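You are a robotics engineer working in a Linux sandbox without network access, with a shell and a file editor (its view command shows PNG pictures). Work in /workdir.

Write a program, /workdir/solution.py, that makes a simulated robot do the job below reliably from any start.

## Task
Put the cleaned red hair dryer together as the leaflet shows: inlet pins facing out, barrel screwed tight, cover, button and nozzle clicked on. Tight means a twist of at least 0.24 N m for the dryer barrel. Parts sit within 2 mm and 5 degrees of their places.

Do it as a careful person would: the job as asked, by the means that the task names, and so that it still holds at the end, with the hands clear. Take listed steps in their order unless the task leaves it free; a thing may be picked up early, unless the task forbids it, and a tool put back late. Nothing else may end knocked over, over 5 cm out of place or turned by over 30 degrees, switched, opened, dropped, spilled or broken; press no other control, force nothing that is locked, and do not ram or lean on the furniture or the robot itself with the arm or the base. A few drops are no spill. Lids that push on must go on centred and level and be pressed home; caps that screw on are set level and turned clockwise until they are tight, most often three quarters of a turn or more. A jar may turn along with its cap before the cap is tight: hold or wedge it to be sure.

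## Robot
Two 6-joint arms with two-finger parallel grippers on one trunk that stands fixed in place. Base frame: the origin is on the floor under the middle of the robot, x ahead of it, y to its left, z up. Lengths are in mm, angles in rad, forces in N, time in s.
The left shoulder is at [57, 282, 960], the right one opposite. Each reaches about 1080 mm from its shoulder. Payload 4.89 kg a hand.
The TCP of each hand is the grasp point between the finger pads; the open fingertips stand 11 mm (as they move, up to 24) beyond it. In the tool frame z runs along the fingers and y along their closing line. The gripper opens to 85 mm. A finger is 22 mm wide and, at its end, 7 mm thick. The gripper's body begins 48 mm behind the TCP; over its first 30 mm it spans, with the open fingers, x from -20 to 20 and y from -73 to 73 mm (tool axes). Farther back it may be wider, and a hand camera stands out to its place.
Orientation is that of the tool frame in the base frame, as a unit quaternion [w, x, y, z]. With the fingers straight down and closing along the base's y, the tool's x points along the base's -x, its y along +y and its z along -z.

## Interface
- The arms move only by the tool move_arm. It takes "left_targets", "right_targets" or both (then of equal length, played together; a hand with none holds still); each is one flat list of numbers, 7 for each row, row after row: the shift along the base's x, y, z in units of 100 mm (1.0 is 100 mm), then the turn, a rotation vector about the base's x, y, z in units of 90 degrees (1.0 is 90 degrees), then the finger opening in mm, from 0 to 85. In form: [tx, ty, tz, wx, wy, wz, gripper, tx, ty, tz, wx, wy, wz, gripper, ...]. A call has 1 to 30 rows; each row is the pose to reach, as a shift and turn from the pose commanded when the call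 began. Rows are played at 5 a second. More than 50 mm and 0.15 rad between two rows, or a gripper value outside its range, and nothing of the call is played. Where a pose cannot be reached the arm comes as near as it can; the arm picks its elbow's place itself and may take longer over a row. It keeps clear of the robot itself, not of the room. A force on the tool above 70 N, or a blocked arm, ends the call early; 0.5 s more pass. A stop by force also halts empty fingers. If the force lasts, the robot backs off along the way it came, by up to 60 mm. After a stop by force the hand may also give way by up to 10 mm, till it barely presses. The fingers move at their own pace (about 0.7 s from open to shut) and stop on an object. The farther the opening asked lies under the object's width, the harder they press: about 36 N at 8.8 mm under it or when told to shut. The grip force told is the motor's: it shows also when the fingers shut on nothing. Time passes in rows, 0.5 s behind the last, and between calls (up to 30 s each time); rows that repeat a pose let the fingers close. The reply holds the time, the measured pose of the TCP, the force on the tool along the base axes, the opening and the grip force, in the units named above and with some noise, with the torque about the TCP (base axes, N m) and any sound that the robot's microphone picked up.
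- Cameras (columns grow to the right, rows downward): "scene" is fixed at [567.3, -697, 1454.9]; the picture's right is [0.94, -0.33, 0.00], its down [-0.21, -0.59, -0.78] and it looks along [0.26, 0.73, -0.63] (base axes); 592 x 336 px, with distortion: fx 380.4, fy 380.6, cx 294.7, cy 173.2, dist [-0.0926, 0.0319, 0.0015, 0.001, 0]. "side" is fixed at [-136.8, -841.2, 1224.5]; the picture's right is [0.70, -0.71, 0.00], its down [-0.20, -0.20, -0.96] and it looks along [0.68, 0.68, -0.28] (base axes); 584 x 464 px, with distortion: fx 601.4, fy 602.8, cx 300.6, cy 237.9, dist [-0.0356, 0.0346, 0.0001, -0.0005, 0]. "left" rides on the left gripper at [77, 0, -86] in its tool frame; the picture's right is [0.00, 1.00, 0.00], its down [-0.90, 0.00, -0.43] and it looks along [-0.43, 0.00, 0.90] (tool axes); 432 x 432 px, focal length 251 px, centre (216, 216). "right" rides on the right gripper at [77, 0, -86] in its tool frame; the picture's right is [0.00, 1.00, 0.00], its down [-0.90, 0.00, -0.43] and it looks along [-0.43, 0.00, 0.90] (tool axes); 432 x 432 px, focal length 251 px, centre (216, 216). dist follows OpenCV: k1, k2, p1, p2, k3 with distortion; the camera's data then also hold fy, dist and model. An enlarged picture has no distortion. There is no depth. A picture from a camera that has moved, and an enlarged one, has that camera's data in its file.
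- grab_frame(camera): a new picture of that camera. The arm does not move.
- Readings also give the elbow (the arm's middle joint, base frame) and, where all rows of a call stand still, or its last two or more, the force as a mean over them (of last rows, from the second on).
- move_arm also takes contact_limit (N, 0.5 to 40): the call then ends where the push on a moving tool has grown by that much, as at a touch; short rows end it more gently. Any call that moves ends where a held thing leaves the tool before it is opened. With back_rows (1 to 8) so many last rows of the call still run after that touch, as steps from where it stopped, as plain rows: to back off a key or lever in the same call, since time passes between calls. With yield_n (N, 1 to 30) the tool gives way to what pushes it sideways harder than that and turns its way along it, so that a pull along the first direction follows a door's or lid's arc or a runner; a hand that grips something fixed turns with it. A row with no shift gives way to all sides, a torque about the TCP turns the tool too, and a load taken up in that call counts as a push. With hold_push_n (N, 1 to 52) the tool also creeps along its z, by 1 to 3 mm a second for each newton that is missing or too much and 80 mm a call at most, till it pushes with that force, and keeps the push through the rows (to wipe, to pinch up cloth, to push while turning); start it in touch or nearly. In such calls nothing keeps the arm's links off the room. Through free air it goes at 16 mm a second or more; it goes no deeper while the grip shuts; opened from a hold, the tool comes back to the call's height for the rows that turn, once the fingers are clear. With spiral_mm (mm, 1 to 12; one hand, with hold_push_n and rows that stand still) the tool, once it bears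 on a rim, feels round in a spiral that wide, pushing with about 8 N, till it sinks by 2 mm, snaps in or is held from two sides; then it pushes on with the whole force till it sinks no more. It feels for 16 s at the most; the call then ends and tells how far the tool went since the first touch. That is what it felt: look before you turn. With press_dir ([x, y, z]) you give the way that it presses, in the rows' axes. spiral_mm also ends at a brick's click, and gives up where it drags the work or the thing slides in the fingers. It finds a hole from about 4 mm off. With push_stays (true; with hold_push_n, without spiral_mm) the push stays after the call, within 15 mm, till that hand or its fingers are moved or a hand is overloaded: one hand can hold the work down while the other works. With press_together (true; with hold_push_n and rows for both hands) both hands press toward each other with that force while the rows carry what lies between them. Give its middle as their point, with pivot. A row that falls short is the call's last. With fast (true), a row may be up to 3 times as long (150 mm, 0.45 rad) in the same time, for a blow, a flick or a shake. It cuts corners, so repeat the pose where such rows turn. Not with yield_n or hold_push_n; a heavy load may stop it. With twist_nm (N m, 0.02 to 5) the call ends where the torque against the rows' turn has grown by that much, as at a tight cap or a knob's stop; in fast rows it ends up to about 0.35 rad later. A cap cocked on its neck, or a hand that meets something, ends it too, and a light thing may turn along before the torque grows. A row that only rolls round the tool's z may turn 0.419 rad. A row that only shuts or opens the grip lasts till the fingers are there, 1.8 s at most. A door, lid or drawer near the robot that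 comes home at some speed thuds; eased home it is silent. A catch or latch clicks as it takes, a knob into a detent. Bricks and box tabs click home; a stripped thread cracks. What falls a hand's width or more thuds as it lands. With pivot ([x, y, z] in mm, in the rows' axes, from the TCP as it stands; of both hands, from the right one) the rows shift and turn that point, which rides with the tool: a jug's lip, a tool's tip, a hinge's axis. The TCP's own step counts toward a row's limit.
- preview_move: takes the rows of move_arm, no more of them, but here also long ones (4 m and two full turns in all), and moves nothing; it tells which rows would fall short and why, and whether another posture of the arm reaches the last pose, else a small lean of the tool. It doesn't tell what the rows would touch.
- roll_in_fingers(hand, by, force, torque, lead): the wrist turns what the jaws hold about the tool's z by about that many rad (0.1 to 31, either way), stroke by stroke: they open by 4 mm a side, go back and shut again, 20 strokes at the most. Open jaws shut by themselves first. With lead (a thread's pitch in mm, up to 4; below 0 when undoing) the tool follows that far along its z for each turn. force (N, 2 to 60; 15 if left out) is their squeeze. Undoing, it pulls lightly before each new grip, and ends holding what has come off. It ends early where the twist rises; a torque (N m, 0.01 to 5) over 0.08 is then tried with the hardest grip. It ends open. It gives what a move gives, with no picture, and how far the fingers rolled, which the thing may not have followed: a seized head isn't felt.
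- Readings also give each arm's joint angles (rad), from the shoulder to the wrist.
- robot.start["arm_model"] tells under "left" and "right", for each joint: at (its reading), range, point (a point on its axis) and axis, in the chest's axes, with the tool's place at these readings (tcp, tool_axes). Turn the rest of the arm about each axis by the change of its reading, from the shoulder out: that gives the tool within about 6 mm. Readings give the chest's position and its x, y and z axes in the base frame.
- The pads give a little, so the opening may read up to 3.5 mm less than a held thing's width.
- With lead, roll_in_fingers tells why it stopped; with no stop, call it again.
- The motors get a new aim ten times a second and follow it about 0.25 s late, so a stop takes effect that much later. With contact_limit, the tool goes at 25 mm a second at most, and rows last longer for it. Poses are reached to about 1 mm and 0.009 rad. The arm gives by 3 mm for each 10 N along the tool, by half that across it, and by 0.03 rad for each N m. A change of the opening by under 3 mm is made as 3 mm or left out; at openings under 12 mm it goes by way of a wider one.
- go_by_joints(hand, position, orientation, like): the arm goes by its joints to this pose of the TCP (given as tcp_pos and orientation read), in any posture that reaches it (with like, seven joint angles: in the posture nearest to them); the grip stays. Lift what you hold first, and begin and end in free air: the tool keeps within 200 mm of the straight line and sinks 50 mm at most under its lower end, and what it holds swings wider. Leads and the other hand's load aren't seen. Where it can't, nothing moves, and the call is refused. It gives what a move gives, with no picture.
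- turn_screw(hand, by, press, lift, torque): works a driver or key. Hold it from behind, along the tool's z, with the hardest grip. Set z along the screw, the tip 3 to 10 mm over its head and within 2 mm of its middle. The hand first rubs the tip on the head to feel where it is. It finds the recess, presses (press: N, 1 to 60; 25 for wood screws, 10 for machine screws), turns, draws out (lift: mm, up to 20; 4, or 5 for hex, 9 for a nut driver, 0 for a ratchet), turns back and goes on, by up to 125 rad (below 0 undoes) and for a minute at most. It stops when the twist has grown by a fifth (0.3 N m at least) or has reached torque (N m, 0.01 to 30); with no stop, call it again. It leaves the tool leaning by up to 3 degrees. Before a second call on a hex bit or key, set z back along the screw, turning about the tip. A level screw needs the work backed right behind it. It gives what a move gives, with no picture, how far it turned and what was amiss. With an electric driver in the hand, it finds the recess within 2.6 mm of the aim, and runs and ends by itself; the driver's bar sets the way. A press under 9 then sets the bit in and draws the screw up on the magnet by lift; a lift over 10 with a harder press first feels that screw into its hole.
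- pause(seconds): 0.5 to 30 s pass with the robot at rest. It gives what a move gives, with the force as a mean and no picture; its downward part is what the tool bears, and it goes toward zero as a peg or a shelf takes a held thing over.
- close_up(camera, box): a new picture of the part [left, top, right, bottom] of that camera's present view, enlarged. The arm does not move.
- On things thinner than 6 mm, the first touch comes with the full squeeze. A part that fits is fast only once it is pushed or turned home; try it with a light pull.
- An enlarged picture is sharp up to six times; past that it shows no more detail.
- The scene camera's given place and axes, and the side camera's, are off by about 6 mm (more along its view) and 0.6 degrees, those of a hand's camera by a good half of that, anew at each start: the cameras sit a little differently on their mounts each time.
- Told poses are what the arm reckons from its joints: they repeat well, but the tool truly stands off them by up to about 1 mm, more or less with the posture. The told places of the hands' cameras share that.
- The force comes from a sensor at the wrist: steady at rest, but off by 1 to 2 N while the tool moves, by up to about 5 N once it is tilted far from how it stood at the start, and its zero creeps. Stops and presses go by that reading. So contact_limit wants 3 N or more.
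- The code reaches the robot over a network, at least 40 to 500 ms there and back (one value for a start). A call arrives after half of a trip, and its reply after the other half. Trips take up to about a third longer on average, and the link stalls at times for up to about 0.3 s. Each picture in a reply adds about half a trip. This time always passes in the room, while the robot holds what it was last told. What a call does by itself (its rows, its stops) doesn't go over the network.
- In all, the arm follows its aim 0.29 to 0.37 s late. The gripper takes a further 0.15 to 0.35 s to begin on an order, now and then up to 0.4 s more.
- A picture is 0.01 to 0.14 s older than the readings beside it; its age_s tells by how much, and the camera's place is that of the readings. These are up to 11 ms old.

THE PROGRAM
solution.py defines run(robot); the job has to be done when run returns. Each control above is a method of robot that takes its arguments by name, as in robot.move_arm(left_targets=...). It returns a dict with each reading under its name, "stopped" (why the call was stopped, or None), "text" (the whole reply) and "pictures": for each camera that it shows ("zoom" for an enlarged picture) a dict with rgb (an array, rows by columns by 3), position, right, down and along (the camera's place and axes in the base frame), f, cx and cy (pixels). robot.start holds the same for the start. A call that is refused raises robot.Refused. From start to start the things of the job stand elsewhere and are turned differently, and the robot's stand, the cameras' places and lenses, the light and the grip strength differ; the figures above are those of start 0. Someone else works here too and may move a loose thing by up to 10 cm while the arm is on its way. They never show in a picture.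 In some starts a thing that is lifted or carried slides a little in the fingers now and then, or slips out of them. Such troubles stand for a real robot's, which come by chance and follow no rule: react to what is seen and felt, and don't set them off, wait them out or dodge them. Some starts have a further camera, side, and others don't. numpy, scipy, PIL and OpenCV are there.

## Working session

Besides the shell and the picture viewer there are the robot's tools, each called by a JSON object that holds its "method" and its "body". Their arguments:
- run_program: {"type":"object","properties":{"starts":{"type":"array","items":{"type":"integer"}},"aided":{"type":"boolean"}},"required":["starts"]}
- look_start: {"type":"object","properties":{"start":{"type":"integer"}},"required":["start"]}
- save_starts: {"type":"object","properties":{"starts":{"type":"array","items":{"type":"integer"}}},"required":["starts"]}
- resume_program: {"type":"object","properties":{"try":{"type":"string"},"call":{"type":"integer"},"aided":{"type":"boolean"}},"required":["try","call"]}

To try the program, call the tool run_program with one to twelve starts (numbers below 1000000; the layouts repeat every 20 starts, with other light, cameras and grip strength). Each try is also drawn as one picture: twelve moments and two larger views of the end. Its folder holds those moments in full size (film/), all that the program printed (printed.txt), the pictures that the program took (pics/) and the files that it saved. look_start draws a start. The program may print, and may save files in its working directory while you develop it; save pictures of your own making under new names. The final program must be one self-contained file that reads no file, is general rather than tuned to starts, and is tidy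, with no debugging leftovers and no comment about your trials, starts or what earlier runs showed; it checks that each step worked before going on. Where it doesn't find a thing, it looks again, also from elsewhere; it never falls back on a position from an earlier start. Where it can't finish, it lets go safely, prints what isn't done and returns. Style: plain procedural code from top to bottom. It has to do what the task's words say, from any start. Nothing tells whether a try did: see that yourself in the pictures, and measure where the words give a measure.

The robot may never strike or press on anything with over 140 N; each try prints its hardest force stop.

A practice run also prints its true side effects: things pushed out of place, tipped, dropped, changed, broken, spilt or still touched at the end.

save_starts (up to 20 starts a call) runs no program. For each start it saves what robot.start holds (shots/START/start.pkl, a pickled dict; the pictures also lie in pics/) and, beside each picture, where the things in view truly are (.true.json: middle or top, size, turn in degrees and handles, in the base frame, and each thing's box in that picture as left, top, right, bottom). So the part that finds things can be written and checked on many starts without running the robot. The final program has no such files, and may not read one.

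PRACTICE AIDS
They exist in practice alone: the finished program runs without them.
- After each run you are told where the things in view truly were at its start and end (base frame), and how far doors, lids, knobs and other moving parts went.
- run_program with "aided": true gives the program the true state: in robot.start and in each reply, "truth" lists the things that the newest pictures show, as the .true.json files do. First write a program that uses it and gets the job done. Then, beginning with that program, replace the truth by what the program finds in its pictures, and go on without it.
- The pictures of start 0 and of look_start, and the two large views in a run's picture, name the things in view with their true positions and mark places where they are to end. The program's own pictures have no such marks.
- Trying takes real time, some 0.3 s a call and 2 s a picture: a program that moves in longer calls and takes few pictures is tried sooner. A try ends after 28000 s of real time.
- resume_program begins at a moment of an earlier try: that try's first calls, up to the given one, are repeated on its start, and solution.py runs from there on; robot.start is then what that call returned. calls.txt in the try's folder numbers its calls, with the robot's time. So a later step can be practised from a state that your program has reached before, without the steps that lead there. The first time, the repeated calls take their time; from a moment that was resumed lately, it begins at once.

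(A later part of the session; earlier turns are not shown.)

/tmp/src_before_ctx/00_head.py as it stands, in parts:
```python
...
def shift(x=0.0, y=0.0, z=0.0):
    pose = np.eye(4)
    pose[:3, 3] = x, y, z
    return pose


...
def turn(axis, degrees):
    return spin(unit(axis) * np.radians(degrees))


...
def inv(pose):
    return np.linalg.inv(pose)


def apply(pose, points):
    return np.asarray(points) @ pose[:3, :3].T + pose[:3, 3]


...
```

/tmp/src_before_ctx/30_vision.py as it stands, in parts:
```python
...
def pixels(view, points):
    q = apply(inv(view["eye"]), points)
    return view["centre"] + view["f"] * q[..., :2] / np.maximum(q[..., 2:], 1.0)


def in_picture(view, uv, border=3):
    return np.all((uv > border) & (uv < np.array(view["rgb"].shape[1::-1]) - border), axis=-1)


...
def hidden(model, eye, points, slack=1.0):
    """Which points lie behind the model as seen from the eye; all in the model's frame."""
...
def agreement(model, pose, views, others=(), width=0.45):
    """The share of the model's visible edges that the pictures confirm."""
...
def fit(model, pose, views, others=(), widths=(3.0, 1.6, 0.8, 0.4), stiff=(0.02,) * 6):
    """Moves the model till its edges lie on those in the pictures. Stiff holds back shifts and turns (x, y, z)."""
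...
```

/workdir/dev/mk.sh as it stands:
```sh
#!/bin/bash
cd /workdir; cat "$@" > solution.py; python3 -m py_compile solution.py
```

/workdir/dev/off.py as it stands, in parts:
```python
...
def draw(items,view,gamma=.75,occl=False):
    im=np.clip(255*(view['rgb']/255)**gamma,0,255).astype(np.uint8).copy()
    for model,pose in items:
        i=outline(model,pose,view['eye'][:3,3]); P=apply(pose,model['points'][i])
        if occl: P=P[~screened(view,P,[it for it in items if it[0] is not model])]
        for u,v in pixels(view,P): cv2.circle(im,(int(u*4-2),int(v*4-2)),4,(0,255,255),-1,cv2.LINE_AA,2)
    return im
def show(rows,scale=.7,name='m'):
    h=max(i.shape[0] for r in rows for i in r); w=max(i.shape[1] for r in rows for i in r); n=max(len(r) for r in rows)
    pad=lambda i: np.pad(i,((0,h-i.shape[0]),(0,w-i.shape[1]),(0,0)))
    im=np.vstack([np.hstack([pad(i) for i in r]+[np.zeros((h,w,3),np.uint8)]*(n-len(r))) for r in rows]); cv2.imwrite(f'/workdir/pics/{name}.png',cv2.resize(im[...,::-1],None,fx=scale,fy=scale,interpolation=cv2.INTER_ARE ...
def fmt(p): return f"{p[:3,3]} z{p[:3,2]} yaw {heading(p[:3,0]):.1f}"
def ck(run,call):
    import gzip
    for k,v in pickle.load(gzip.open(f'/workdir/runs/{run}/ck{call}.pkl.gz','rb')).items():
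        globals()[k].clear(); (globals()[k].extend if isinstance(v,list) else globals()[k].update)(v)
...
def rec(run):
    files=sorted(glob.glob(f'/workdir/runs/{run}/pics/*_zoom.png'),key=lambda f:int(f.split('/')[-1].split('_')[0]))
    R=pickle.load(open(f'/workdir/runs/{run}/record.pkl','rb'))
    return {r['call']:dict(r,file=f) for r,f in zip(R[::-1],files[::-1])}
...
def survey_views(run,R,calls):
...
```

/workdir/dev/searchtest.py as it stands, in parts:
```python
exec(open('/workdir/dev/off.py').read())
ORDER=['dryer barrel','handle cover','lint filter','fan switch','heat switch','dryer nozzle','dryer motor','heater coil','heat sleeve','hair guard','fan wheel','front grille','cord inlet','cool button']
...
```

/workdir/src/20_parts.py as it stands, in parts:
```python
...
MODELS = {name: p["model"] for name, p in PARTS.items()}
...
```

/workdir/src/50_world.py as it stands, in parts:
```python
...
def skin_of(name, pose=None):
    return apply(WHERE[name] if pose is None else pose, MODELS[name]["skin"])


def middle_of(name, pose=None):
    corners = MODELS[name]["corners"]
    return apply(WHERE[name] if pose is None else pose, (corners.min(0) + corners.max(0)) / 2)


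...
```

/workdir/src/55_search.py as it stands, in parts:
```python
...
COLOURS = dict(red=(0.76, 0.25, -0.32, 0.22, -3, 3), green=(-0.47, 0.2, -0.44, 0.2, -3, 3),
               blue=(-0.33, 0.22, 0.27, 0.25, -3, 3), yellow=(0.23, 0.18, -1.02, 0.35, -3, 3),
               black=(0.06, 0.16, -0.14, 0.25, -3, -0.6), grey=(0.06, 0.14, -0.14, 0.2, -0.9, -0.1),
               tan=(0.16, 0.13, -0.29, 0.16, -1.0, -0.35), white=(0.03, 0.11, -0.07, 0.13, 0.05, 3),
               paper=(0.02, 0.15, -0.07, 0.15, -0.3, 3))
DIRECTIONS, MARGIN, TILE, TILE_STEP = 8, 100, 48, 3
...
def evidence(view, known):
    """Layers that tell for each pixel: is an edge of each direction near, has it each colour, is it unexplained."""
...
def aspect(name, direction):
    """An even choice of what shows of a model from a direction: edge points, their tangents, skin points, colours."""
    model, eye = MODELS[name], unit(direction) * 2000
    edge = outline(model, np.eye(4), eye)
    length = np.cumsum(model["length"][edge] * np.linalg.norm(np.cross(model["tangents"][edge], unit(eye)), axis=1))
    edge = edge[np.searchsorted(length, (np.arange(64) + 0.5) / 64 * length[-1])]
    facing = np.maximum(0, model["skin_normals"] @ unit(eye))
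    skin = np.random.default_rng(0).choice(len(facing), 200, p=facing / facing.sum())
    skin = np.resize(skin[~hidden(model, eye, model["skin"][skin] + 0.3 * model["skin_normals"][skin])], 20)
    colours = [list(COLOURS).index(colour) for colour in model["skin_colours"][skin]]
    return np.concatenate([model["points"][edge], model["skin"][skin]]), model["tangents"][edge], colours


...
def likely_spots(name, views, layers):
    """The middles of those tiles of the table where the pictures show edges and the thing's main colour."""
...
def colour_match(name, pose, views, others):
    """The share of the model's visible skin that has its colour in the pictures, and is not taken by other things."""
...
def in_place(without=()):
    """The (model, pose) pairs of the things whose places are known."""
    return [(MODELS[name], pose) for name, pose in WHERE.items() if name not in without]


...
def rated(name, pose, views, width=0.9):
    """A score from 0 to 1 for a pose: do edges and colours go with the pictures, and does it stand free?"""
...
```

{"method": "resume_program", "body": {"try": "runs/025_start256", "call": 286}}

```text
start 256: the program ran to its end; ended at 638 s after 44 calls; force stops 0; side effects: none; picture: runs/026_start256/film.png
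truly, at the start (base frame, mm): lint filter middle [741.0, 289.0, 759.0], turned -105.0 degrees; hair guard middle [807.0, 492.0, 753.0], turned -3.0 degrees; fan wheel middle [878.0, 415.0, 762.0], turned -84.0 degrees; dryer motor middle [905.0, 330.0, 770.0], turned -90.0 degrees; heater coil middle [949.0, 174.0, 785.0], turned 9.0 degrees; heat sleeve middle [878.0, 164.0, 787.0], turned -113.0 degrees; front grille middle [905.0, -12.0, 762.0], turned -90.0 degrees; heat switch middle [983.0, -147.0, 758.0], turned -78.0 degrees; fan switch middle [826.0, -83.0, 770.0], turned 73.0 degrees; cord inlet middle [819.0, -175.0, 765.0], turned 148.0 degrees; dryer barrel middle [913.0, 80.0, 803.0], turned -90.0 degrees; dryer nozzle middle [833.0, -264.0, 773.0], turned 23.0 degrees; handle cover middle [690.0, -87.0, 749.0], turned -70.0 degrees; cool button middle [882.0, -157.0, 758.0], turned -12.0 degrees; dryer housing middle [790.0, 111.0, 781.0], turned -90.0 degrees; dryer board middle [845.0, 125.0, 759.0], turned -90.0 degrees
truly, at the end (base frame, mm): lint filter middle [790.0, 175.0, 763.0], turned -108.0 degrees; hair guard middle [807.0, 492.0, 753.0], turned -3.0 degrees; fan wheel middle [878.0, 415.0, 762.0], turned -84.0 degrees; dryer motor middle [905.0, 330.0, 770.0], turned -90.0 degrees; heater coil middle [949.0, 174.0, 785.0], turned 9.0 degrees; heat sleeve middle [878.0, 164.0, 787.0], turned -113.0 degrees; front grille middle [905.0, -12.0, 762.0], turned -90.0 degrees; heat switch middle [790.0, 95.0, 782.0], turned -90.0 degrees; fan switch middle [790.0, 63.0, 782.0], turned 90.0 degrees; cord inlet middle [790.0, 29.0, 777.0], turned -90.0 degrees; dryer barrel middle [913.0, 80.0, 803.0], turned -90.0 degrees; dryer nozzle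 middle [833.0, -264.0, 773.0], turned 23.0 degrees; handle cover middle [790.0, 73.0, 792.0], turned -90.0 degrees; cool button middle [790.0, 118.0, 800.0], turned 23.0 degrees
291   569 pose lint filter [790.1 175.2 755.4] z[ 0. -0.  1.] y-0.3 0.59
14 14.4 0.1 [0.  0.1 1.4]
10.5 10.4 0.1 [0.  0.3 1.5]
8 7.2 0.0 [0.2 0.2 1. ]
14 14.4 0.1 [ 0.2 -0.1  1. ]
7 6.5 0.5 [ 0.  -0.1  1.2]
14 13.7 0.0 [ 0.  -0.1  1.2]
6 6.1 2.4 [-0.1 -0.6  0.9]
14 14.1 0.0 [0.  0.  1.3]
0 6.1 35.2 [-0.1  0.1  1.1]
20 19.9 0.0 [-0.4  0.1  1.2]
318   617  feel 4.0 short 5.3  F [-0.4  0.5  2.2]
320   620 touch 0 excess 0.32
18.1
323   624  feel 4.0 short 5.2  F [-0.4  0.   0.9]
326   630  feel 4.0 short 5.2  F [-0.2  0.5  1.6]
328   633 touch 25 excess 0.22
17.7
```

```bash
cd /workdir && dev/mk.sh src/*.py dev/log.py
```

```text
(no output)
```

{"method": "run_program", "body": {"starts": [260,264,267,269,272,276,277,279]}}

```text
start 260: the program ran to its end; ended at 1330 s after 596 calls; force stops 0; side effects: none; picture: runs/027_start260/film.png
truly, at the start (base frame, mm): lint filter middle [691.0, 144.0, 747.0], turned 92.0 degrees; hair guard middle [809.0, 409.0, 757.0], turned 178.0 degrees; fan wheel middle [981.0, 462.0, 757.0], turned -42.0 degrees; dryer motor middle [905.0, 330.0, 770.0], turned -90.0 degrees; heater coil middle [883.0, 234.0, 785.0], turned -38.0 degrees; heat sleeve middle [918.0, 162.0, 787.0], turned -173.0 degrees; front grille middle [905.0, -12.0, 762.0], turned -90.0 degrees; heat switch middle [709.0, -111.0, 758.0], turned 39.0 degrees; fan switch middle [854.0, -57.0, 770.0], turned 0.0 degrees; cord inlet middle [850.0, -152.0, 765.0], turned 100.0 degrees; dryer barrel middle [913.0, 80.0, 803.0], turned -90.0 degrees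; dryer nozzle middle [913.0, -103.0, 785.0], turned -90.0 degrees; handle cover middle [862.0, -263.0, 755.0], turned 26.0 degrees; cool button middle [697.0, -253.0, 746.0], turned 98.0 degrees; dryer housing middle [790.0, 111.0, 781.0], turned -90.0 degrees; dryer board middle [845.0, 125.0, 759.0], turned -90.0 degrees
truly, at the end (base frame, mm): lint filter middle [791.0, 175.0, 763.0], turned 90.0 degrees; hair guard middle [791.0, 176.0, 776.0], turned 154.0 degrees; fan wheel middle [791.0, 175.0, 792.0], turned -50.0 degrees; dryer motor middle [790.0, 175.0, 822.0], turned -90.0 degrees; heater coil middle [790.0, 175.0, 845.0], turned -28.0 degrees; heat sleeve middle [791.0, 175.0, 847.0], turned -138.0 degrees; front grille middle [791.0, 175.0, 906.0], turned -110.0 degrees; heat switch middle [791.0, 95.0, 782.0], turned -90.0 degrees; fan switch middle [791.0, 64.0, 782.0], turned 90.0 degrees; cord inlet middle [791.0, 29.0, 777.0], turned -90.0 degrees; dryer barrel middle [791.0, 175.0, 851.0], turned 119.0 degrees; dryer nozzle middle [791.0, 175.0, 924.0], turned -89.0 degrees; handle cover middle [791.0, 73.0, 792.0], turned -90.0 degrees; cool button middle [791.0, 118.0, 800.0], turned 104.0 degrees
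the left arm was stopped: stopped in row 7 (left hand): the held thing left the tool; the commanded pose is no
the right arm was stopped: stopped in row 5 (right hand): the held thing left the tool; the commanded pose is
The hair dryer is put together.

start 264: the program ran to its end; ended at 1383 s after 590 calls; force stops 0; side effects: none; picture: runs/027_start264/film.png
truly, at the start (base frame, mm): lint filter middle [692.0, 190.0, 747.0], turned -1.0 degrees; hair guard middle [785.0, 382.0, 757.0], turned 28.0 degrees; fan wheel middle [966.0, 381.0, 761.0], turned 69.0 degrees; dryer motor middle [820.0, 214.0, 770.0], turned -2.0 degrees; heater coil middle [924.0, 234.0, 785.0], turned -74.0 degrees; heat sleeve middle [939.0, 153.0, 787.0], turned -163.0 degrees; front grille middle [937.0, -64.0, 762.0], turned -52.0 degrees; heat switch middle [784.0, -101.0, 770.0], turned -179.0 degrees; fan switch middle [854.0, -322.0, 758.0], turned -3.0 degrees; cord inlet middle [933.0, -248.0, 765.0], turned -14.0 degrees; dryer barrel middle [913.0, 30.0, 803.0], turned -90.0 degrees; dryer nozzle middle [819.0, -164.0, 785.0], turned -170.0 degrees; handle cover middle [662.0, -92.0, 749.0], turned 81.0 degrees; cool button middle [774.0, -314.0, 747.0], turned -146.0 degrees; dryer housing middle [790.0, 61.0, 781.0], turned -90.0 degrees; dryer board middle [845.0, 75.0, 759.0], turned -90.0 degrees
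truly, at the end (base frame, mm): lint filter middle [791.0, 125.0, 763.0], turned 1.0 degrees; hair guard middle [791.0, 125.0, 776.0], turned 17.0 degrees; fan wheel middle [790.0, 125.0, 792.0], turned 53.0 degrees; dryer motor middle [790.0, 125.0, 822.0], turned -30.0 degrees; heater coil middle [790.0, 125.0, 845.0], turned -59.0 degrees; heat sleeve middle [790.0, 125.0, 847.0], turned -163.0 degrees; front grille middle [790.0, 125.0, 906.0], turned -25.0 degrees; heat switch middle [791.0, 45.0, 782.0], turned -90.0 degrees; fan switch middle [791.0, 13.0, 782.0], turned 90.0 degrees; cord inlet middle [791.0, -22.0, 777.0], turned -90.0 degrees; dryer barrel middle [791.0, 125.0, 851.0], turned 114.0 degrees; dryer nozzle middle [791.0, 125.0, 923.0], turned 90.0 degrees; handle cover middle [791.0, 23.0, 792.0], turned -90.0 degrees; cool button middle [791.0, 68.0, 800.0], turned -30.0 degrees
The hair dryer is put together.

start 267: the program ran to its end; ended at 1351 s after 550 calls; force stops 0; side effects: none; picture: runs/027_start267/film.png
truly, at the start (base frame, mm): lint filter middle [696.0, 181.0, 747.0], turned -76.0 degrees; hair guard middle [801.0, 315.0, 757.0], turned 28.0 degrees; fan wheel middle [897.0, 424.0, 750.0], turned 100.0 degrees; dryer motor middle [929.0, 251.0, 770.0], turned 17.0 degrees; heater coil middle [945.0, 140.0, 785.0], turned -173.0 degrees; heat sleeve middle [913.0, 72.0, 787.0], turned -90.0 degrees; front grille middle [899.0, -103.0, 762.0], turned -36.0 degrees; heat switch middle [705.0, -199.0, 758.0], turned 64.0 degrees; fan switch middle [908.0, -348.0, 758.0], turned -52.0 degrees; cord inlet middle [667.0, -260.0, 753.0], turned 174.0 degrees; dryer barrel middle [907.0, -5.0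, 784.0], turned 177.0 degrees; dryer nozzle middle [980.0, -318.0, 779.0], turned 81.0 degrees; handle cover middle [825.0, -220.0, 761.0], turned -90.0 degrees; cool button middle [797.0, -370.0, 747.0], turned -15.0 degrees; dryer housing middle [790.0, 11.0, 781.0], turned -90.0 degrees; dryer board middle [845.0, 25.0, 759.0], turned -90.0 degrees
truly, at the end (base frame, mm): lint filter middle [791.0, 74.0, 763.0], turned -73.0 degrees; hair guard middle [791.0, 75.0, 776.0], turned 26.0 degrees; fan wheel middle [791.0, 75.0, 792.0], turned 67.0 degrees; dryer motor middle [790.0, 75.0, 822.0], turned 17.0 degrees; heater coil middle [790.0, 74.0, 845.0], turned -121.0 degrees; heat sleeve middle [790.0, 75.0, 847.0], turned -70.0 degrees; front grille middle [791.0, 75.0, 906.0], turned -45.0 degrees; heat switch middle [791.0, -5.0, 782.0], turned 89.0 degrees; fan switch middle [791.0, -37.0, 782.0], turned 90.0 degrees; cord inlet middle [791.0, -72.0, 777.0], turned -90.0 degrees; dryer barrel middle [791.0, 75.0, 851.0], turned -16.0 degrees; dryer nozzle middle [791.0, 75.0, 923.0], turned 91.0 degrees; handle cover middle [790.0, -27.0, 792.0], turned -90.0 degrees; cool button middle [791.0, 18.0, 800.0], turned -34.0 degrees
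The hair dryer is put together.

start 269: the program ran to its end; ended at 1325 s after 577 calls; force stops 0; side effects: none; picture: runs/027_start269/film.png
truly, at the start (base frame, mm): lint filter middle [790.0, 195.0, 759.0], turned -90.0 degrees; hair guard middle [798.0, 364.0, 757.0], turned 94.0 degrees; fan wheel middle [961.0, 405.0, 750.0], turned -119.0 degrees; dryer motor middle [905.0, 230.0, 770.0], turned -90.0 degrees; heater coil middle [953.0, 101.0, 785.0], turned -1.0 degrees; heat sleeve middle [880.0, 65.0, 787.0], turned 153.0 degrees; front grille middle [905.0, -112.0, 762.0], turned -90.0 degrees; heat switch middle [1007.0, -250.0, 758.0], turned 65.0 degrees; fan switch middle [951.0, -244.0, 770.0], turned -76.0 degrees; cord inlet middle [774.0, -310.0, 765.0], turned -55.0 degrees; dryer barrel middle [913.0, -20.0, 803.0], turned -90.0 degrees; dryer nozzle middle [864.0, -372.0, 773.0], turned 2.0 degrees; handle cover middle [664.0, -185.0, 749.0], turned 157.0 degrees; cool button middle [720.0, -273.0, 746.0], turned 33.0 degrees; dryer housing middle [790.0, 11.0, 781.0], turned -90.0 degrees; dryer board middle [845.0, 25.0, 759.0], turned -90.0 degrees
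truly, at the end (base frame, mm): lint filter middle [790.0, 75.0, 763.0], turned -89.0 degrees; hair guard middle [790.0, 75.0, 776.0], turned 85.0 degrees; fan wheel middle [789.0, 75.0, 793.0], turned -155.0 degrees; dryer motor middle [790.0, 75.0, 822.0], turned -89.0 degrees; heater coil middle [790.0, 75.0, 845.0], turned 0.0 degrees; heat sleeve middle [789.0, 76.0, 847.0], turned 167.0 degrees; front grille middle [789.0, 75.0, 906.0], turned -89.0 degrees; heat switch middle [790.0, -5.0, 782.0], turned 90.0 degrees; fan switch middle [790.0, -37.0, 782.0], turned 90.0 degrees; cord inlet middle [791.0, -72.0, 777.0], turned -90.0 degrees; dryer barrel middle [789.0, 75.0, 851.0], turned 127.0 degrees; dryer nozzle middle [789.0, 75.0, 923.0], turned 91.0 degrees; handle cover middle [790.0, -27.0, 792.0], turned -90.0 degrees; cool button middle [790.0, 18.0, 800.0], turned 85.0 degrees
the left arm was stopped: stopped in row 8 (left hand): the held thing left the tool; the commanded pose is no
The hair dryer is put together.

start 272: the program ran to its end; ended at 1236 s after 537 calls; force stops 0; side effects: none; picture: runs/027_start272/film.png
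truly, at the start (base frame, mm): lint filter middle [742.0, 296.0, 759.0], turned -24.0 degrees; hair guard middle [767.0, 400.0, 757.0], turned -178.0 degrees; fan wheel middle [875.0, 436.0, 762.0], turned -157.0 degrees; dryer motor middle [932.0, 296.0, 770.0], turned -20.0 degrees; heater coil middle [830.0, 311.0, 785.0], turned -144.0 degrees; heat sleeve middle [685.0, 95.0, 775.0], turned -158.0 degrees; front grille middle [906.0, -33.0, 762.0], turned -164.0 degrees; heat switch middle [670.0, -121.0, 758.0], turned -149.0 degrees; fan switch middle [976.0, -252.0, 758.0], turned -82.0 degrees; cord inlet middle [694.0, -239.0, 753.0], turned 82.0 degrees; dryer barrel middle [882.0, 64.0, 784.0], turned -121.0 degrees; dryer nozzle middle [1002.0, -185.0, 773.0], turned -163.0 degrees; handle cover middle [810.0, -269.0, 757.0], turned -82.0 degrees; cool button middle [864.0, -192.0, 758.0], turned 156.0 degrees; yellow t-shirt middle [853.0, -435.0, 775.0], its own corners (two of the hem, then the upper outer ends) [[773.0, -429.0, 742.0], [852.0, -410.0, 741.0], [870.0, -534.0, 741.0], [793.0, -362.0, 743.0]], the middle of its top edge [946.0, -487.0, 742.0], 18% lying open; dryer housing middle [790.0, 111.0, 781.0], turned -90.0 degrees
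truly, at the end (base frame, mm): lint filter middle [791.0, 175.0, 763.0], turned -24.0 degrees; hair guard middle [790.0, 175.0, 776.0], turned 171.0 degrees; fan wheel middle [790.0, 175.0, 792.0], turned -168.0 degrees; dryer motor middle [791.0, 175.0, 822.0], turned -18.0 degrees; heater coil middle [790.0, 175.0, 845.0], turned -149.0 degrees; heat sleeve middle [790.0, 175.0, 847.0], turned -146.0 degrees; front grille middle [791.0, 175.0, 906.0], turned -146.0 degrees; heat switch middle [790.0, 95.0, 782.0], turned 90.0 degrees; fan switch middle [791.0, 63.0, 782.0], turned 90.0 degrees; cord inlet middle [791.0, 28.0, 777.0], turned -90.0 degrees; dryer barrel middle [790.0, 175.0, 851.0], turned 141.0 degrees; dryer nozzle middle [790.0, 175.0, 923.0], turned 91.0 degrees; handle cover middle [790.0, 73.0, 792.0], turned -90.0 degrees; cool button middle [791.0, 118.0, 800.0], turned -167.0 degrees
the cool button has swung in the fingers
The hair dryer is put together.

start 276: the program ran to its end; ended at 1292 s after 605 calls; force stops 0; side effects: none; picture: runs/027_start276/film.png
truly, at the start (base frame, mm): lint filter middle [741.0, 289.0, 759.0], turned -105.0 degrees; hair guard middle [807.0, 492.0, 753.0], turned -3.0 degrees; fan wheel middle [878.0, 415.0, 762.0], turned -84.0 degrees; dryer motor middle [905.0, 330.0, 770.0], turned -90.0 degrees; heater coil middle [949.0, 174.0, 785.0], turned 9.0 degrees; heat sleeve middle [878.0, 164.0, 787.0], turned -113.0 degrees; front grille middle [905.0, -12.0, 762.0], turned -90.0 degrees; heat switch middle [983.0, -147.0, 758.0], turned -78.0 degrees; fan switch middle [826.0, -83.0, 770.0], turned 73.0 degrees; cord inlet middle [819.0, -175.0, 765.0], turned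 148.0 degrees; dryer barrel middle [913.0, 80.0, 803.0], turned -90.0 degrees; dryer nozzle middle [833.0, -264.0, 773.0], turned 23.0 degrees; handle cover middle [690.0, -87.0, 749.0], turned -70.0 degrees; cool button middle [882.0, -157.0, 758.0], turned -12.0 degrees; dryer housing middle [790.0, 111.0, 781.0], turned -90.0 degrees
truly, at the end (base frame, mm): lint filter middle [791.0, 175.0, 763.0], turned -111.0 degrees; hair guard middle [791.0, 175.0, 776.0], turned -93.0 degrees; fan wheel middle [791.0, 175.0, 792.0], turned -104.0 degrees; dryer motor middle [791.0, 175.0, 822.0], turned -95.0 degrees; heater coil middle [791.0, 174.0, 845.0], turned 2.0 degrees; heat sleeve middle [791.0, 175.0, 847.0], turned -96.0 degrees; front grille middle [791.0, 175.0, 906.0], turned -74.0 degrees; heat switch middle [791.0, 95.0, 782.0], turned -90.0 degrees; fan switch middle [791.0, 63.0, 782.0], turned 90.0 degrees; cord inlet middle [791.0, 28.0, 777.0], turned -90.0 degrees; dryer barrel middle [791.0, 175.0, 851.0], turned 117.0 degrees; dryer nozzle middle [791.0, 175.0, 923.0], turned -89.0 degrees; handle cover middle [791.0, 73.0, 792.0], turned -90.0 degrees; cool button middle [791.0, 118.0, 800.0], turned -11.0 degrees
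the hair guard is not where it was
The hair dryer is put together.

start 277: the program ran to its end; ended at 1197 s after 516 calls; force stops 0; side effects: none; picture: runs/027_start277/film.png
truly, at the start (base frame, mm): lint filter middle [797.0, 282.0, 759.0], turned 179.0 degrees; hair guard middle [817.0, 385.0, 757.0], turned 59.0 degrees; fan wheel middle [979.0, 369.0, 757.0], turned -26.0 degrees; dryer motor middle [891.0, 278.0, 770.0], turned -79.0 degrees; heater coil middle [913.0, 195.0, 785.0], turned -90.0 degrees; heat sleeve middle [902.0, 114.0, 787.0], turned -155.0 degrees; front grille middle [917.0, -62.0, 762.0], turned -87.0 degrees; heat switch middle [875.0, -139.0, 770.0], turned 31.0 degrees; fan switch middle [689.0, -131.0, 758.0], turned 59.0 degrees; cord inlet middle [945.0, -209.0, 765.0], turned -57.0 degrees; dryer barrel middle [913.0, 30.0, 803.0], turned -90.0 degrees; dryer nozzle middle [953.0, -305.0, 773.0], turned 49.0 degrees; handle cover middle [819.0, -118.0, 761.0], turned 82.0 degrees; cool button middle [744.0, -288.0, 746.0], turned -86.0 degrees
truly, at the end (base frame, mm): lint filter middle [791.0, 125.0, 763.0], turned -180.0 degrees; hair guard middle [790.0, 125.0, 776.0], turned 53.0 degrees; fan wheel middle [790.0, 125.0, 792.0], turned -19.0 degrees; dryer motor middle [790.0, 125.0, 822.0], turned -82.0 degrees; heater coil middle [790.0, 125.0, 845.0], turned -120.0 degrees; heat sleeve middle [790.0, 125.0, 847.0], turned -133.0 degrees; front grille middle [790.0, 125.0, 906.0], turned -57.0 degrees; heat switch middle [790.0, 44.0, 782.0], turned 90.0 degrees; fan switch middle [791.0, 13.0, 782.0], turned 90.0 degrees; cord inlet middle [791.0, -22.0, 777.0], turned -90.0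 degrees; dryer barrel middle [790.0, 125.0, 851.0], turned 121.0 degrees; dryer nozzle middle [790.0, 125.0, 923.0], turned 91.0 degrees; handle cover middle [791.0, 23.0, 792.0], turned -90.0 degrees; cool button middle [790.0, 68.0, 800.0], turned 65.0 degrees
The hair dryer is put together.

start 279: the program ran to its end; ended at 2506 s after 1482 calls; force stops 0; side effects: none; picture: runs/027_start279/film.png
truly, at the start (base frame, mm): lint filter middle [716.0, 261.0, 755.0], turned 135.0 degrees; hair guard middle [834.0, 343.0, 757.0], turned 36.0 degrees; fan wheel middle [988.0, 404.0, 756.0], turned -88.0 degrees; dryer motor middle [938.0, 286.0, 770.0], turned 26.0 degrees; heater coil middle [913.0, 195.0, 785.0], turned -90.0 degrees; heat sleeve middle [698.0, -28.0, 775.0], turned 94.0 degrees; front grille middle [905.0, -62.0, 762.0], turned -90.0 degrees; heat switch middle [706.0, -92.0, 758.0], turned -23.0 degrees; fan switch middle [999.0, -223.0, 752.0], turned 10.0 degrees; cord inlet middle [748.0, -305.0, 753.0], turned 26.0 degrees; dryer barrel middle [652.0, 57.0, 772.0], turned -179.0 degrees; dryer nozzle middle [682.0, -167.0, 773.0], turned 129.0 degrees; handle cover middle [825.0, -170.0, 761.0], turned -90.0 degrees; cool button middle [804.0, -311.0, 746.0], turned 24.0 degrees; dryer housing middle [790.0, 61.0, 781.0], turned -90.0 degrees; yellow t-shirt middle [853.0, -485.0, 775.0], its own corners (two of the hem, then the upper outer ends) [[773.0, -479.0, 742.0], [852.0, -460.0, 741.0], [870.0, -584.0, 741.0], [793.0, -412.0, 743.0]], the middle of its top edge [946.0, -537.0, 742.0], 18% lying open
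truly, at the end (base frame, mm): lint filter middle [791.0, 125.0, 763.0], turned 134.0 degrees; hair guard middle [790.0, 125.0, 776.0], turned 23.0 degrees; fan wheel middle [790.0, 125.0, 792.0], turned -101.0 degrees; dryer motor middle [790.0, 125.0, 822.0], turned 28.0 degrees; heater coil middle [791.0, 125.0, 845.0], turned -90.0 degrees; heat sleeve middle [687.0, 245.0, 762.0], turned 77.0 degrees; front grille middle [905.0, -62.0, 762.0], turned -90.0 degrees; heat switch middle [791.0, 45.0, 782.0], turned -90.0 degrees; fan switch middle [790.0, 14.0, 782.0], turned 90.0 degrees; cord inlet middle [790.0, -22.0, 777.0], turned -90.0 degrees; dryer barrel middle [652.0, 57.0, 772.0], turned -179.0 degrees; dryer nozzle middle [835.0, 237.0, 785.0], turned 179.0 degrees; handle cover middle [790.0, 23.0, 792.0], turned -90.0 degrees; cool button middle [790.0, 68.0, 800.0], turned 168.0 degrees
the left arm was stopped: stopped in row 14 (left hand): the held thing left the tool; the commanded pose is n
the heat sleeve is not to be seen
the heat sleeve is not to be seen
the heat sleeve is not to be seen
the heat sleeve is not to be seen
the heat sleeve is not to be seen
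the heat sleeve is not to be seen
the heat sleeve is not to be seen
the heat sleeve is not to be seen
the heat sleeve is not to be seen
the heat sleeve is not to be seen
the heat sleeve is not to be seen
Not done: heat sleeve, dryer barrel, front grille, dryer nozzle
```

```bash
cd /workdir; awk '/== heat sleeve/{f=1} f' runs/027_start279/log.txt | head -42 | cut -c1-170; echo; grep -B8 -A3 "hair guard is not where" runs/027_start276/log.txt | cut -c1-170; echo; grep -B6 -A16 "has swung" runs/027_start272/log.txt | cut -c1-170
```

```text
413   983 == heat sleeve
418   995  pose heat sleeve [683.5 377.  739.6] z[0. 0. 1.] y24.4 0.64
418   995  take heat sleeve left w 43.6 open 57.6 tool [683.5 377.  805.9] z[-0. -0. -1.] y-175.6 rest None cost 0.1
420  1000   take sees [683.  376.7 739.6] z[0. 0. 1.] y25.5 0.67
422  1004   feel 4.0 short 0.0  F [-0.1 -0.5 -0.7]
425  1013    ! move_arm stopped in row 14 (left hand): the held thing left the tool; the commanded pose is now the measured one heard thud
the left arm was stopped: stopped in row 14 (left hand): the held thing left the tool; the commanded pose is now the measured one
425  1013 empty left True 34.6
425  1013 survey 1
456  1043 search heat sleeve [826.7 215.8 776. ] z[-0.25 -0.96 -0.11] y78.0 0.09
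456  1043 survey 2
488  1086 search heat sleeve [846.4 159.4 775.4] z[-1.    0.02 -0.08] y-11.4 0.14
488  1086 survey 3
520  1127 search heat sleeve [ 725.5 -242.8  766.7] z[0.98 0.06 0.17] y3.0 0.19
520  1127 search dryer barrel [657.5   6.6 777.1] z[-0.12  0.98 -0.14] y-91.3 0.49
520  1127 search dryer nozzle [834.6 237.1 751.8] z[ 0. -0.  1.] y179.1 0.64
520  1127 search front grille [904.4 -61.3 750.3] z[0.01 0.01 1.  ] y-1.0 0.46
520  1127 == heat sleeve
the heat sleeve is not to be seen
520  1127 survey 2
552  1178 search heat sleeve [726.6 -61.4 768.6] z[ 0.99 -0.    0.12] y-1.0 0.14
552  1178 survey 3
584  1219 search heat sleeve [ 725.6 -241.6  766.8] z[0.99 0.03 0.17] y1.9 0.18
584  1219 survey 4
616  1258 search heat sleeve [826.8 216.  776. ] z[-0.25 -0.96 -0.1 ] y76.2 0.1
616  1258 search dryer barrel [658.5   5.1 777.3] z[-0.12  0.98 -0.13] y-66.4 0.43
616  1258 search dryer nozzle [834.7 235.9 753.3] z[-0.01  0.01  1.  ] y-1.0 0.61
616  1258 search front grille [905.6 -61.2 750.1] z[ 0.02 -0.01  1.  ] y4.9 0.46
616  1258 == heat sleeve
the heat sleeve is not to be seen
616  1258 survey 3
648  1312 search heat sleeve [ 725.5 -242.   767.2] z[0.99 0.04 0.17] y1.4 0.2
648  1312 survey 4
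680  1354 search heat sleeve [826.4 217.1 776.4] z[-0.24 -0.96 -0.12] y67.5 0.07
680  1354 survey 5
712  1398 search heat sleeve [726.2 -83.9 768.8] z[ 0.99 -0.02  0.11] y-1.9 0.14
712  1398 search dryer barrel [657.3   6.4 778.2] z[-0.11  0.98 -0.14] y-102.5 0.51
712  1398 search dryer nozzle [835.1 236.8 751.9] z[-0.01 -0.    1.  ] y-0.9 0.69
712  1398 search front grille [904.9 -62.2 751.2] z[ 0.01 -0.    1.  ] y-0.4 0.53
712  1398 == heat sleeve
the heat sleeve is not to be seen
712  1398 survey 4

247   481  feel 30 short 7.9 [ 0.13  0.48 19.27] F [-3.3  1.2 13.6]
252   489   feel 4.0 short 19.2  F [-0.8  0.5  0.9]
255   494   feel 4.0 short 5.1  F [-1.1  0.6  3.6]
257   497  touch 25 excess 0.02
257   497 == hair guard
262   506  pose dryer barrel [912.9  79.7 751.8] z[-0.  0.  1.] y1.5 0.6
267   522  pose hair guard [907.1 -11.9 754.7] z[0.12 0.11 0.99] y-4.8 0.3
270   543  pose hair guard [906.6 -13.  756.1] z[0.13 0.12 0.98] y2.3 0.29
the hair guard is not where it was
270   543 empty right False 85.2
272   557 survey 1
304   581 search hair guard [801.5 489.6 748.5] z[0.01 0.27 0.96] y2.4 0.38

182   407  pose cool button [ 864.  -192.6  751.4] z[0. 0. 1.] y-1.4 0.67
182   407  sign [0. 0. 1.] 0.008
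182   407  take cool button right w 14 open 28 tool [ 864.  -192.6  779. ] z[-0. -0. -1.] y-171.4 rest None cost 1.1
185   414   take sees [ 864.1 -192.7  751.4] z[-0.  0.  1.] y-1.3 0.67
187   419   feel 4.0 short -0.1  F [-0.4 -0.1  0.4]
192   429  held [ 0.5 -0.  27.1] z[ 0.01  0.   -1.  ] y-169.9 moved [-0.  -0.  -0.4] 0.8 sure 0.52 w 13.7
the cool button has swung in the fingers
192   429 empty right True 13.7
193   432  stand down
194   432   held [ 0.5  0.  26.9] z[ 0.03  0.   -1.  ] y-169.9 moved [ 0.1  0.  -0.2] 0.7 sure 0.52 w 13.7
197   440   held [ 0.5 -0.1 26.9] z[ 0.03  0.   -1.  ] y-169.9 moved [-0.1 -0.1  0.1] 0.1 sure 0.48 w 13.7
198   444   feel 4.0 short 4.0 [ 198.19 -107.68  -11.91] F [-0.1  0.1  1.6]
200   448 survey 1
232   478 == cool button
236   495  pose cool button [683.2 -23.3 739.8] z[ 0. -0.  1.] y15.6 0.74
236   495  sign [ 0. -0.  1.] 0.007
236   495  take cool button left w 14 open 28 tool [683.2 -23.3 767.4] z[-0.  0. -1.] y155.6 rest None cost 0.1
240   509   take sees [683.1 -22.6 739.1] z[-0. -0.  1.] y15.0 0.65
242   514   feel 4.0 short 0.0  F [-0.3 -0.3  0.5]
247   524  held [ 0.1  0.  27.3] z[ 0.01  0.01 -1.  ] y140.0 moved [-0.2  0.  -0.5] 0.7 sure 0.51 w 13.7
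248   524  measure_base sees [790.1  72.9 781.9] z[0. 0. 1.] y-89.9 0.61
250   529  feel 4.0 short 4.0 [56.99 -0.41 42.95] F [-0.5 -0.3  2.4]
251   532     ! move_arm  heard snap
```

```bash
cd /workdir && grep "search hair\|search front" runs/027_start276/log.txt | cut -c1-150; cat > /tmp/t6.py <<'EOF'
exec(open('/workdir/dev/off.py').read())
run='027_start279'; R=rec(run); ck(run,520)
calls=[c for c in sorted(R) if 425<c<=456]; views=survey_views(run,R,calls)
name='heat sleeve'
pose=shift(687,245,761.5)@turn(Z,77+90)@turn(Y,90)@shift(z=-35)
best=max((fit(MODELS[name],shift(687,245,761.5)@turn(Z,a)@turn(Y,90)@shift(z=-35),views,widths=(3,2,1.2,.8)) for a in range(0,180,20)),key=lambda p:agreement(MODELS[name],p,views,width=.9))
layers=[evidence(v,in_place([name])) for v in views]
print(fmt(best),agreement(MODELS[name],best,views,width=.9),colour_match(name,best,views,[]),rated(name,best,views))
spots=likely_spots(name,views,layers); print(len(spots),np.linalg.norm((spots-middle_of(name,best))[:,:2],axis=1).min())
ims=[]
for v in views[:3]:
    uv=pixels(v,middle_of(name,best)).astype(int); print(uv)
    im=draw([],v); crop=lambda a,s=1: a[max(0,uv[1]//s-150//s):uv[1]//s+150//s,max(0,uv[0]//s-150//s):uv[0]//s+150//s]
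    if in_picture(v,uv):
        tan=cv2.resize(crop(v['layers'][DIRECTIONS+list(COLOURS).index('tan')],2),None,fx=2,fy=2); ims+=[crop(im),np.dstack([tan]*3)]
        P=skin_of(name,best); P=P[~hidden(MODELS[name],apply(inv(best),v['eye'][:3,3]),MODELS[name]['skin']+.3*MODELS[name]['skin_normals'])]; u,w=pixels(v,P).astype(int).T
        L=np.log(v['rgb'][w,u]+8.); bg=np.log(np.median(crop(v['rgb']).mean(2))+8)
        print('u,v,light',np.percentile(L[:,0]-L[:,1],[20,50,80]),np.percentile(L[:,2]-L[:,1],[20,50,80]),np.percentile(L.mean(1)-bg,[20,50,80]))
show([ims],1)
EOF
python3 /tmp/t6.py
```

```text
 52    50 search hair guard [908.  -12.1 751.8] z[ 0.18 -0.01  0.98] y1.6 0.37
 52    50 search front grille [887.  169.4 748.7] z[0.01 0.17 0.99] y-14.3 0.2
 84   101 search front grille [885.2 168.8 750.6] z[0.01 0.19 0.98] y-20.5 0.28
304   581 search hair guard [801.5 489.6 748.5] z[0.01 0.27 0.96] y2.4 0.38
304   581 search front grille [904.  -11.7 752.7] z[ 0.02 -0.01  1.  ] y0.1 0.51
[652.35 252.38 763.34] z[ 0.98 -0.22 -0.01] yaw -102.9 0.6395452602687893 0.10324654451944712 0.18434653949479443
52 11.125578773092855
[784 382]
u,v,light [0.01 0.03 0.04] [-0.18 -0.16 -0.14] [-0.35 -0.02  0.18]
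[503 382]
u,v,light [0.01 0.03 0.04] [-0.18 -0.16 -0.14] [-0.47 -0.18  0.01]
[223 380]
u,v,light [0.01 0.03 0.04] [-0.18 -0.16 -0.14] [-0.54 -0.08  0.1 ]
```

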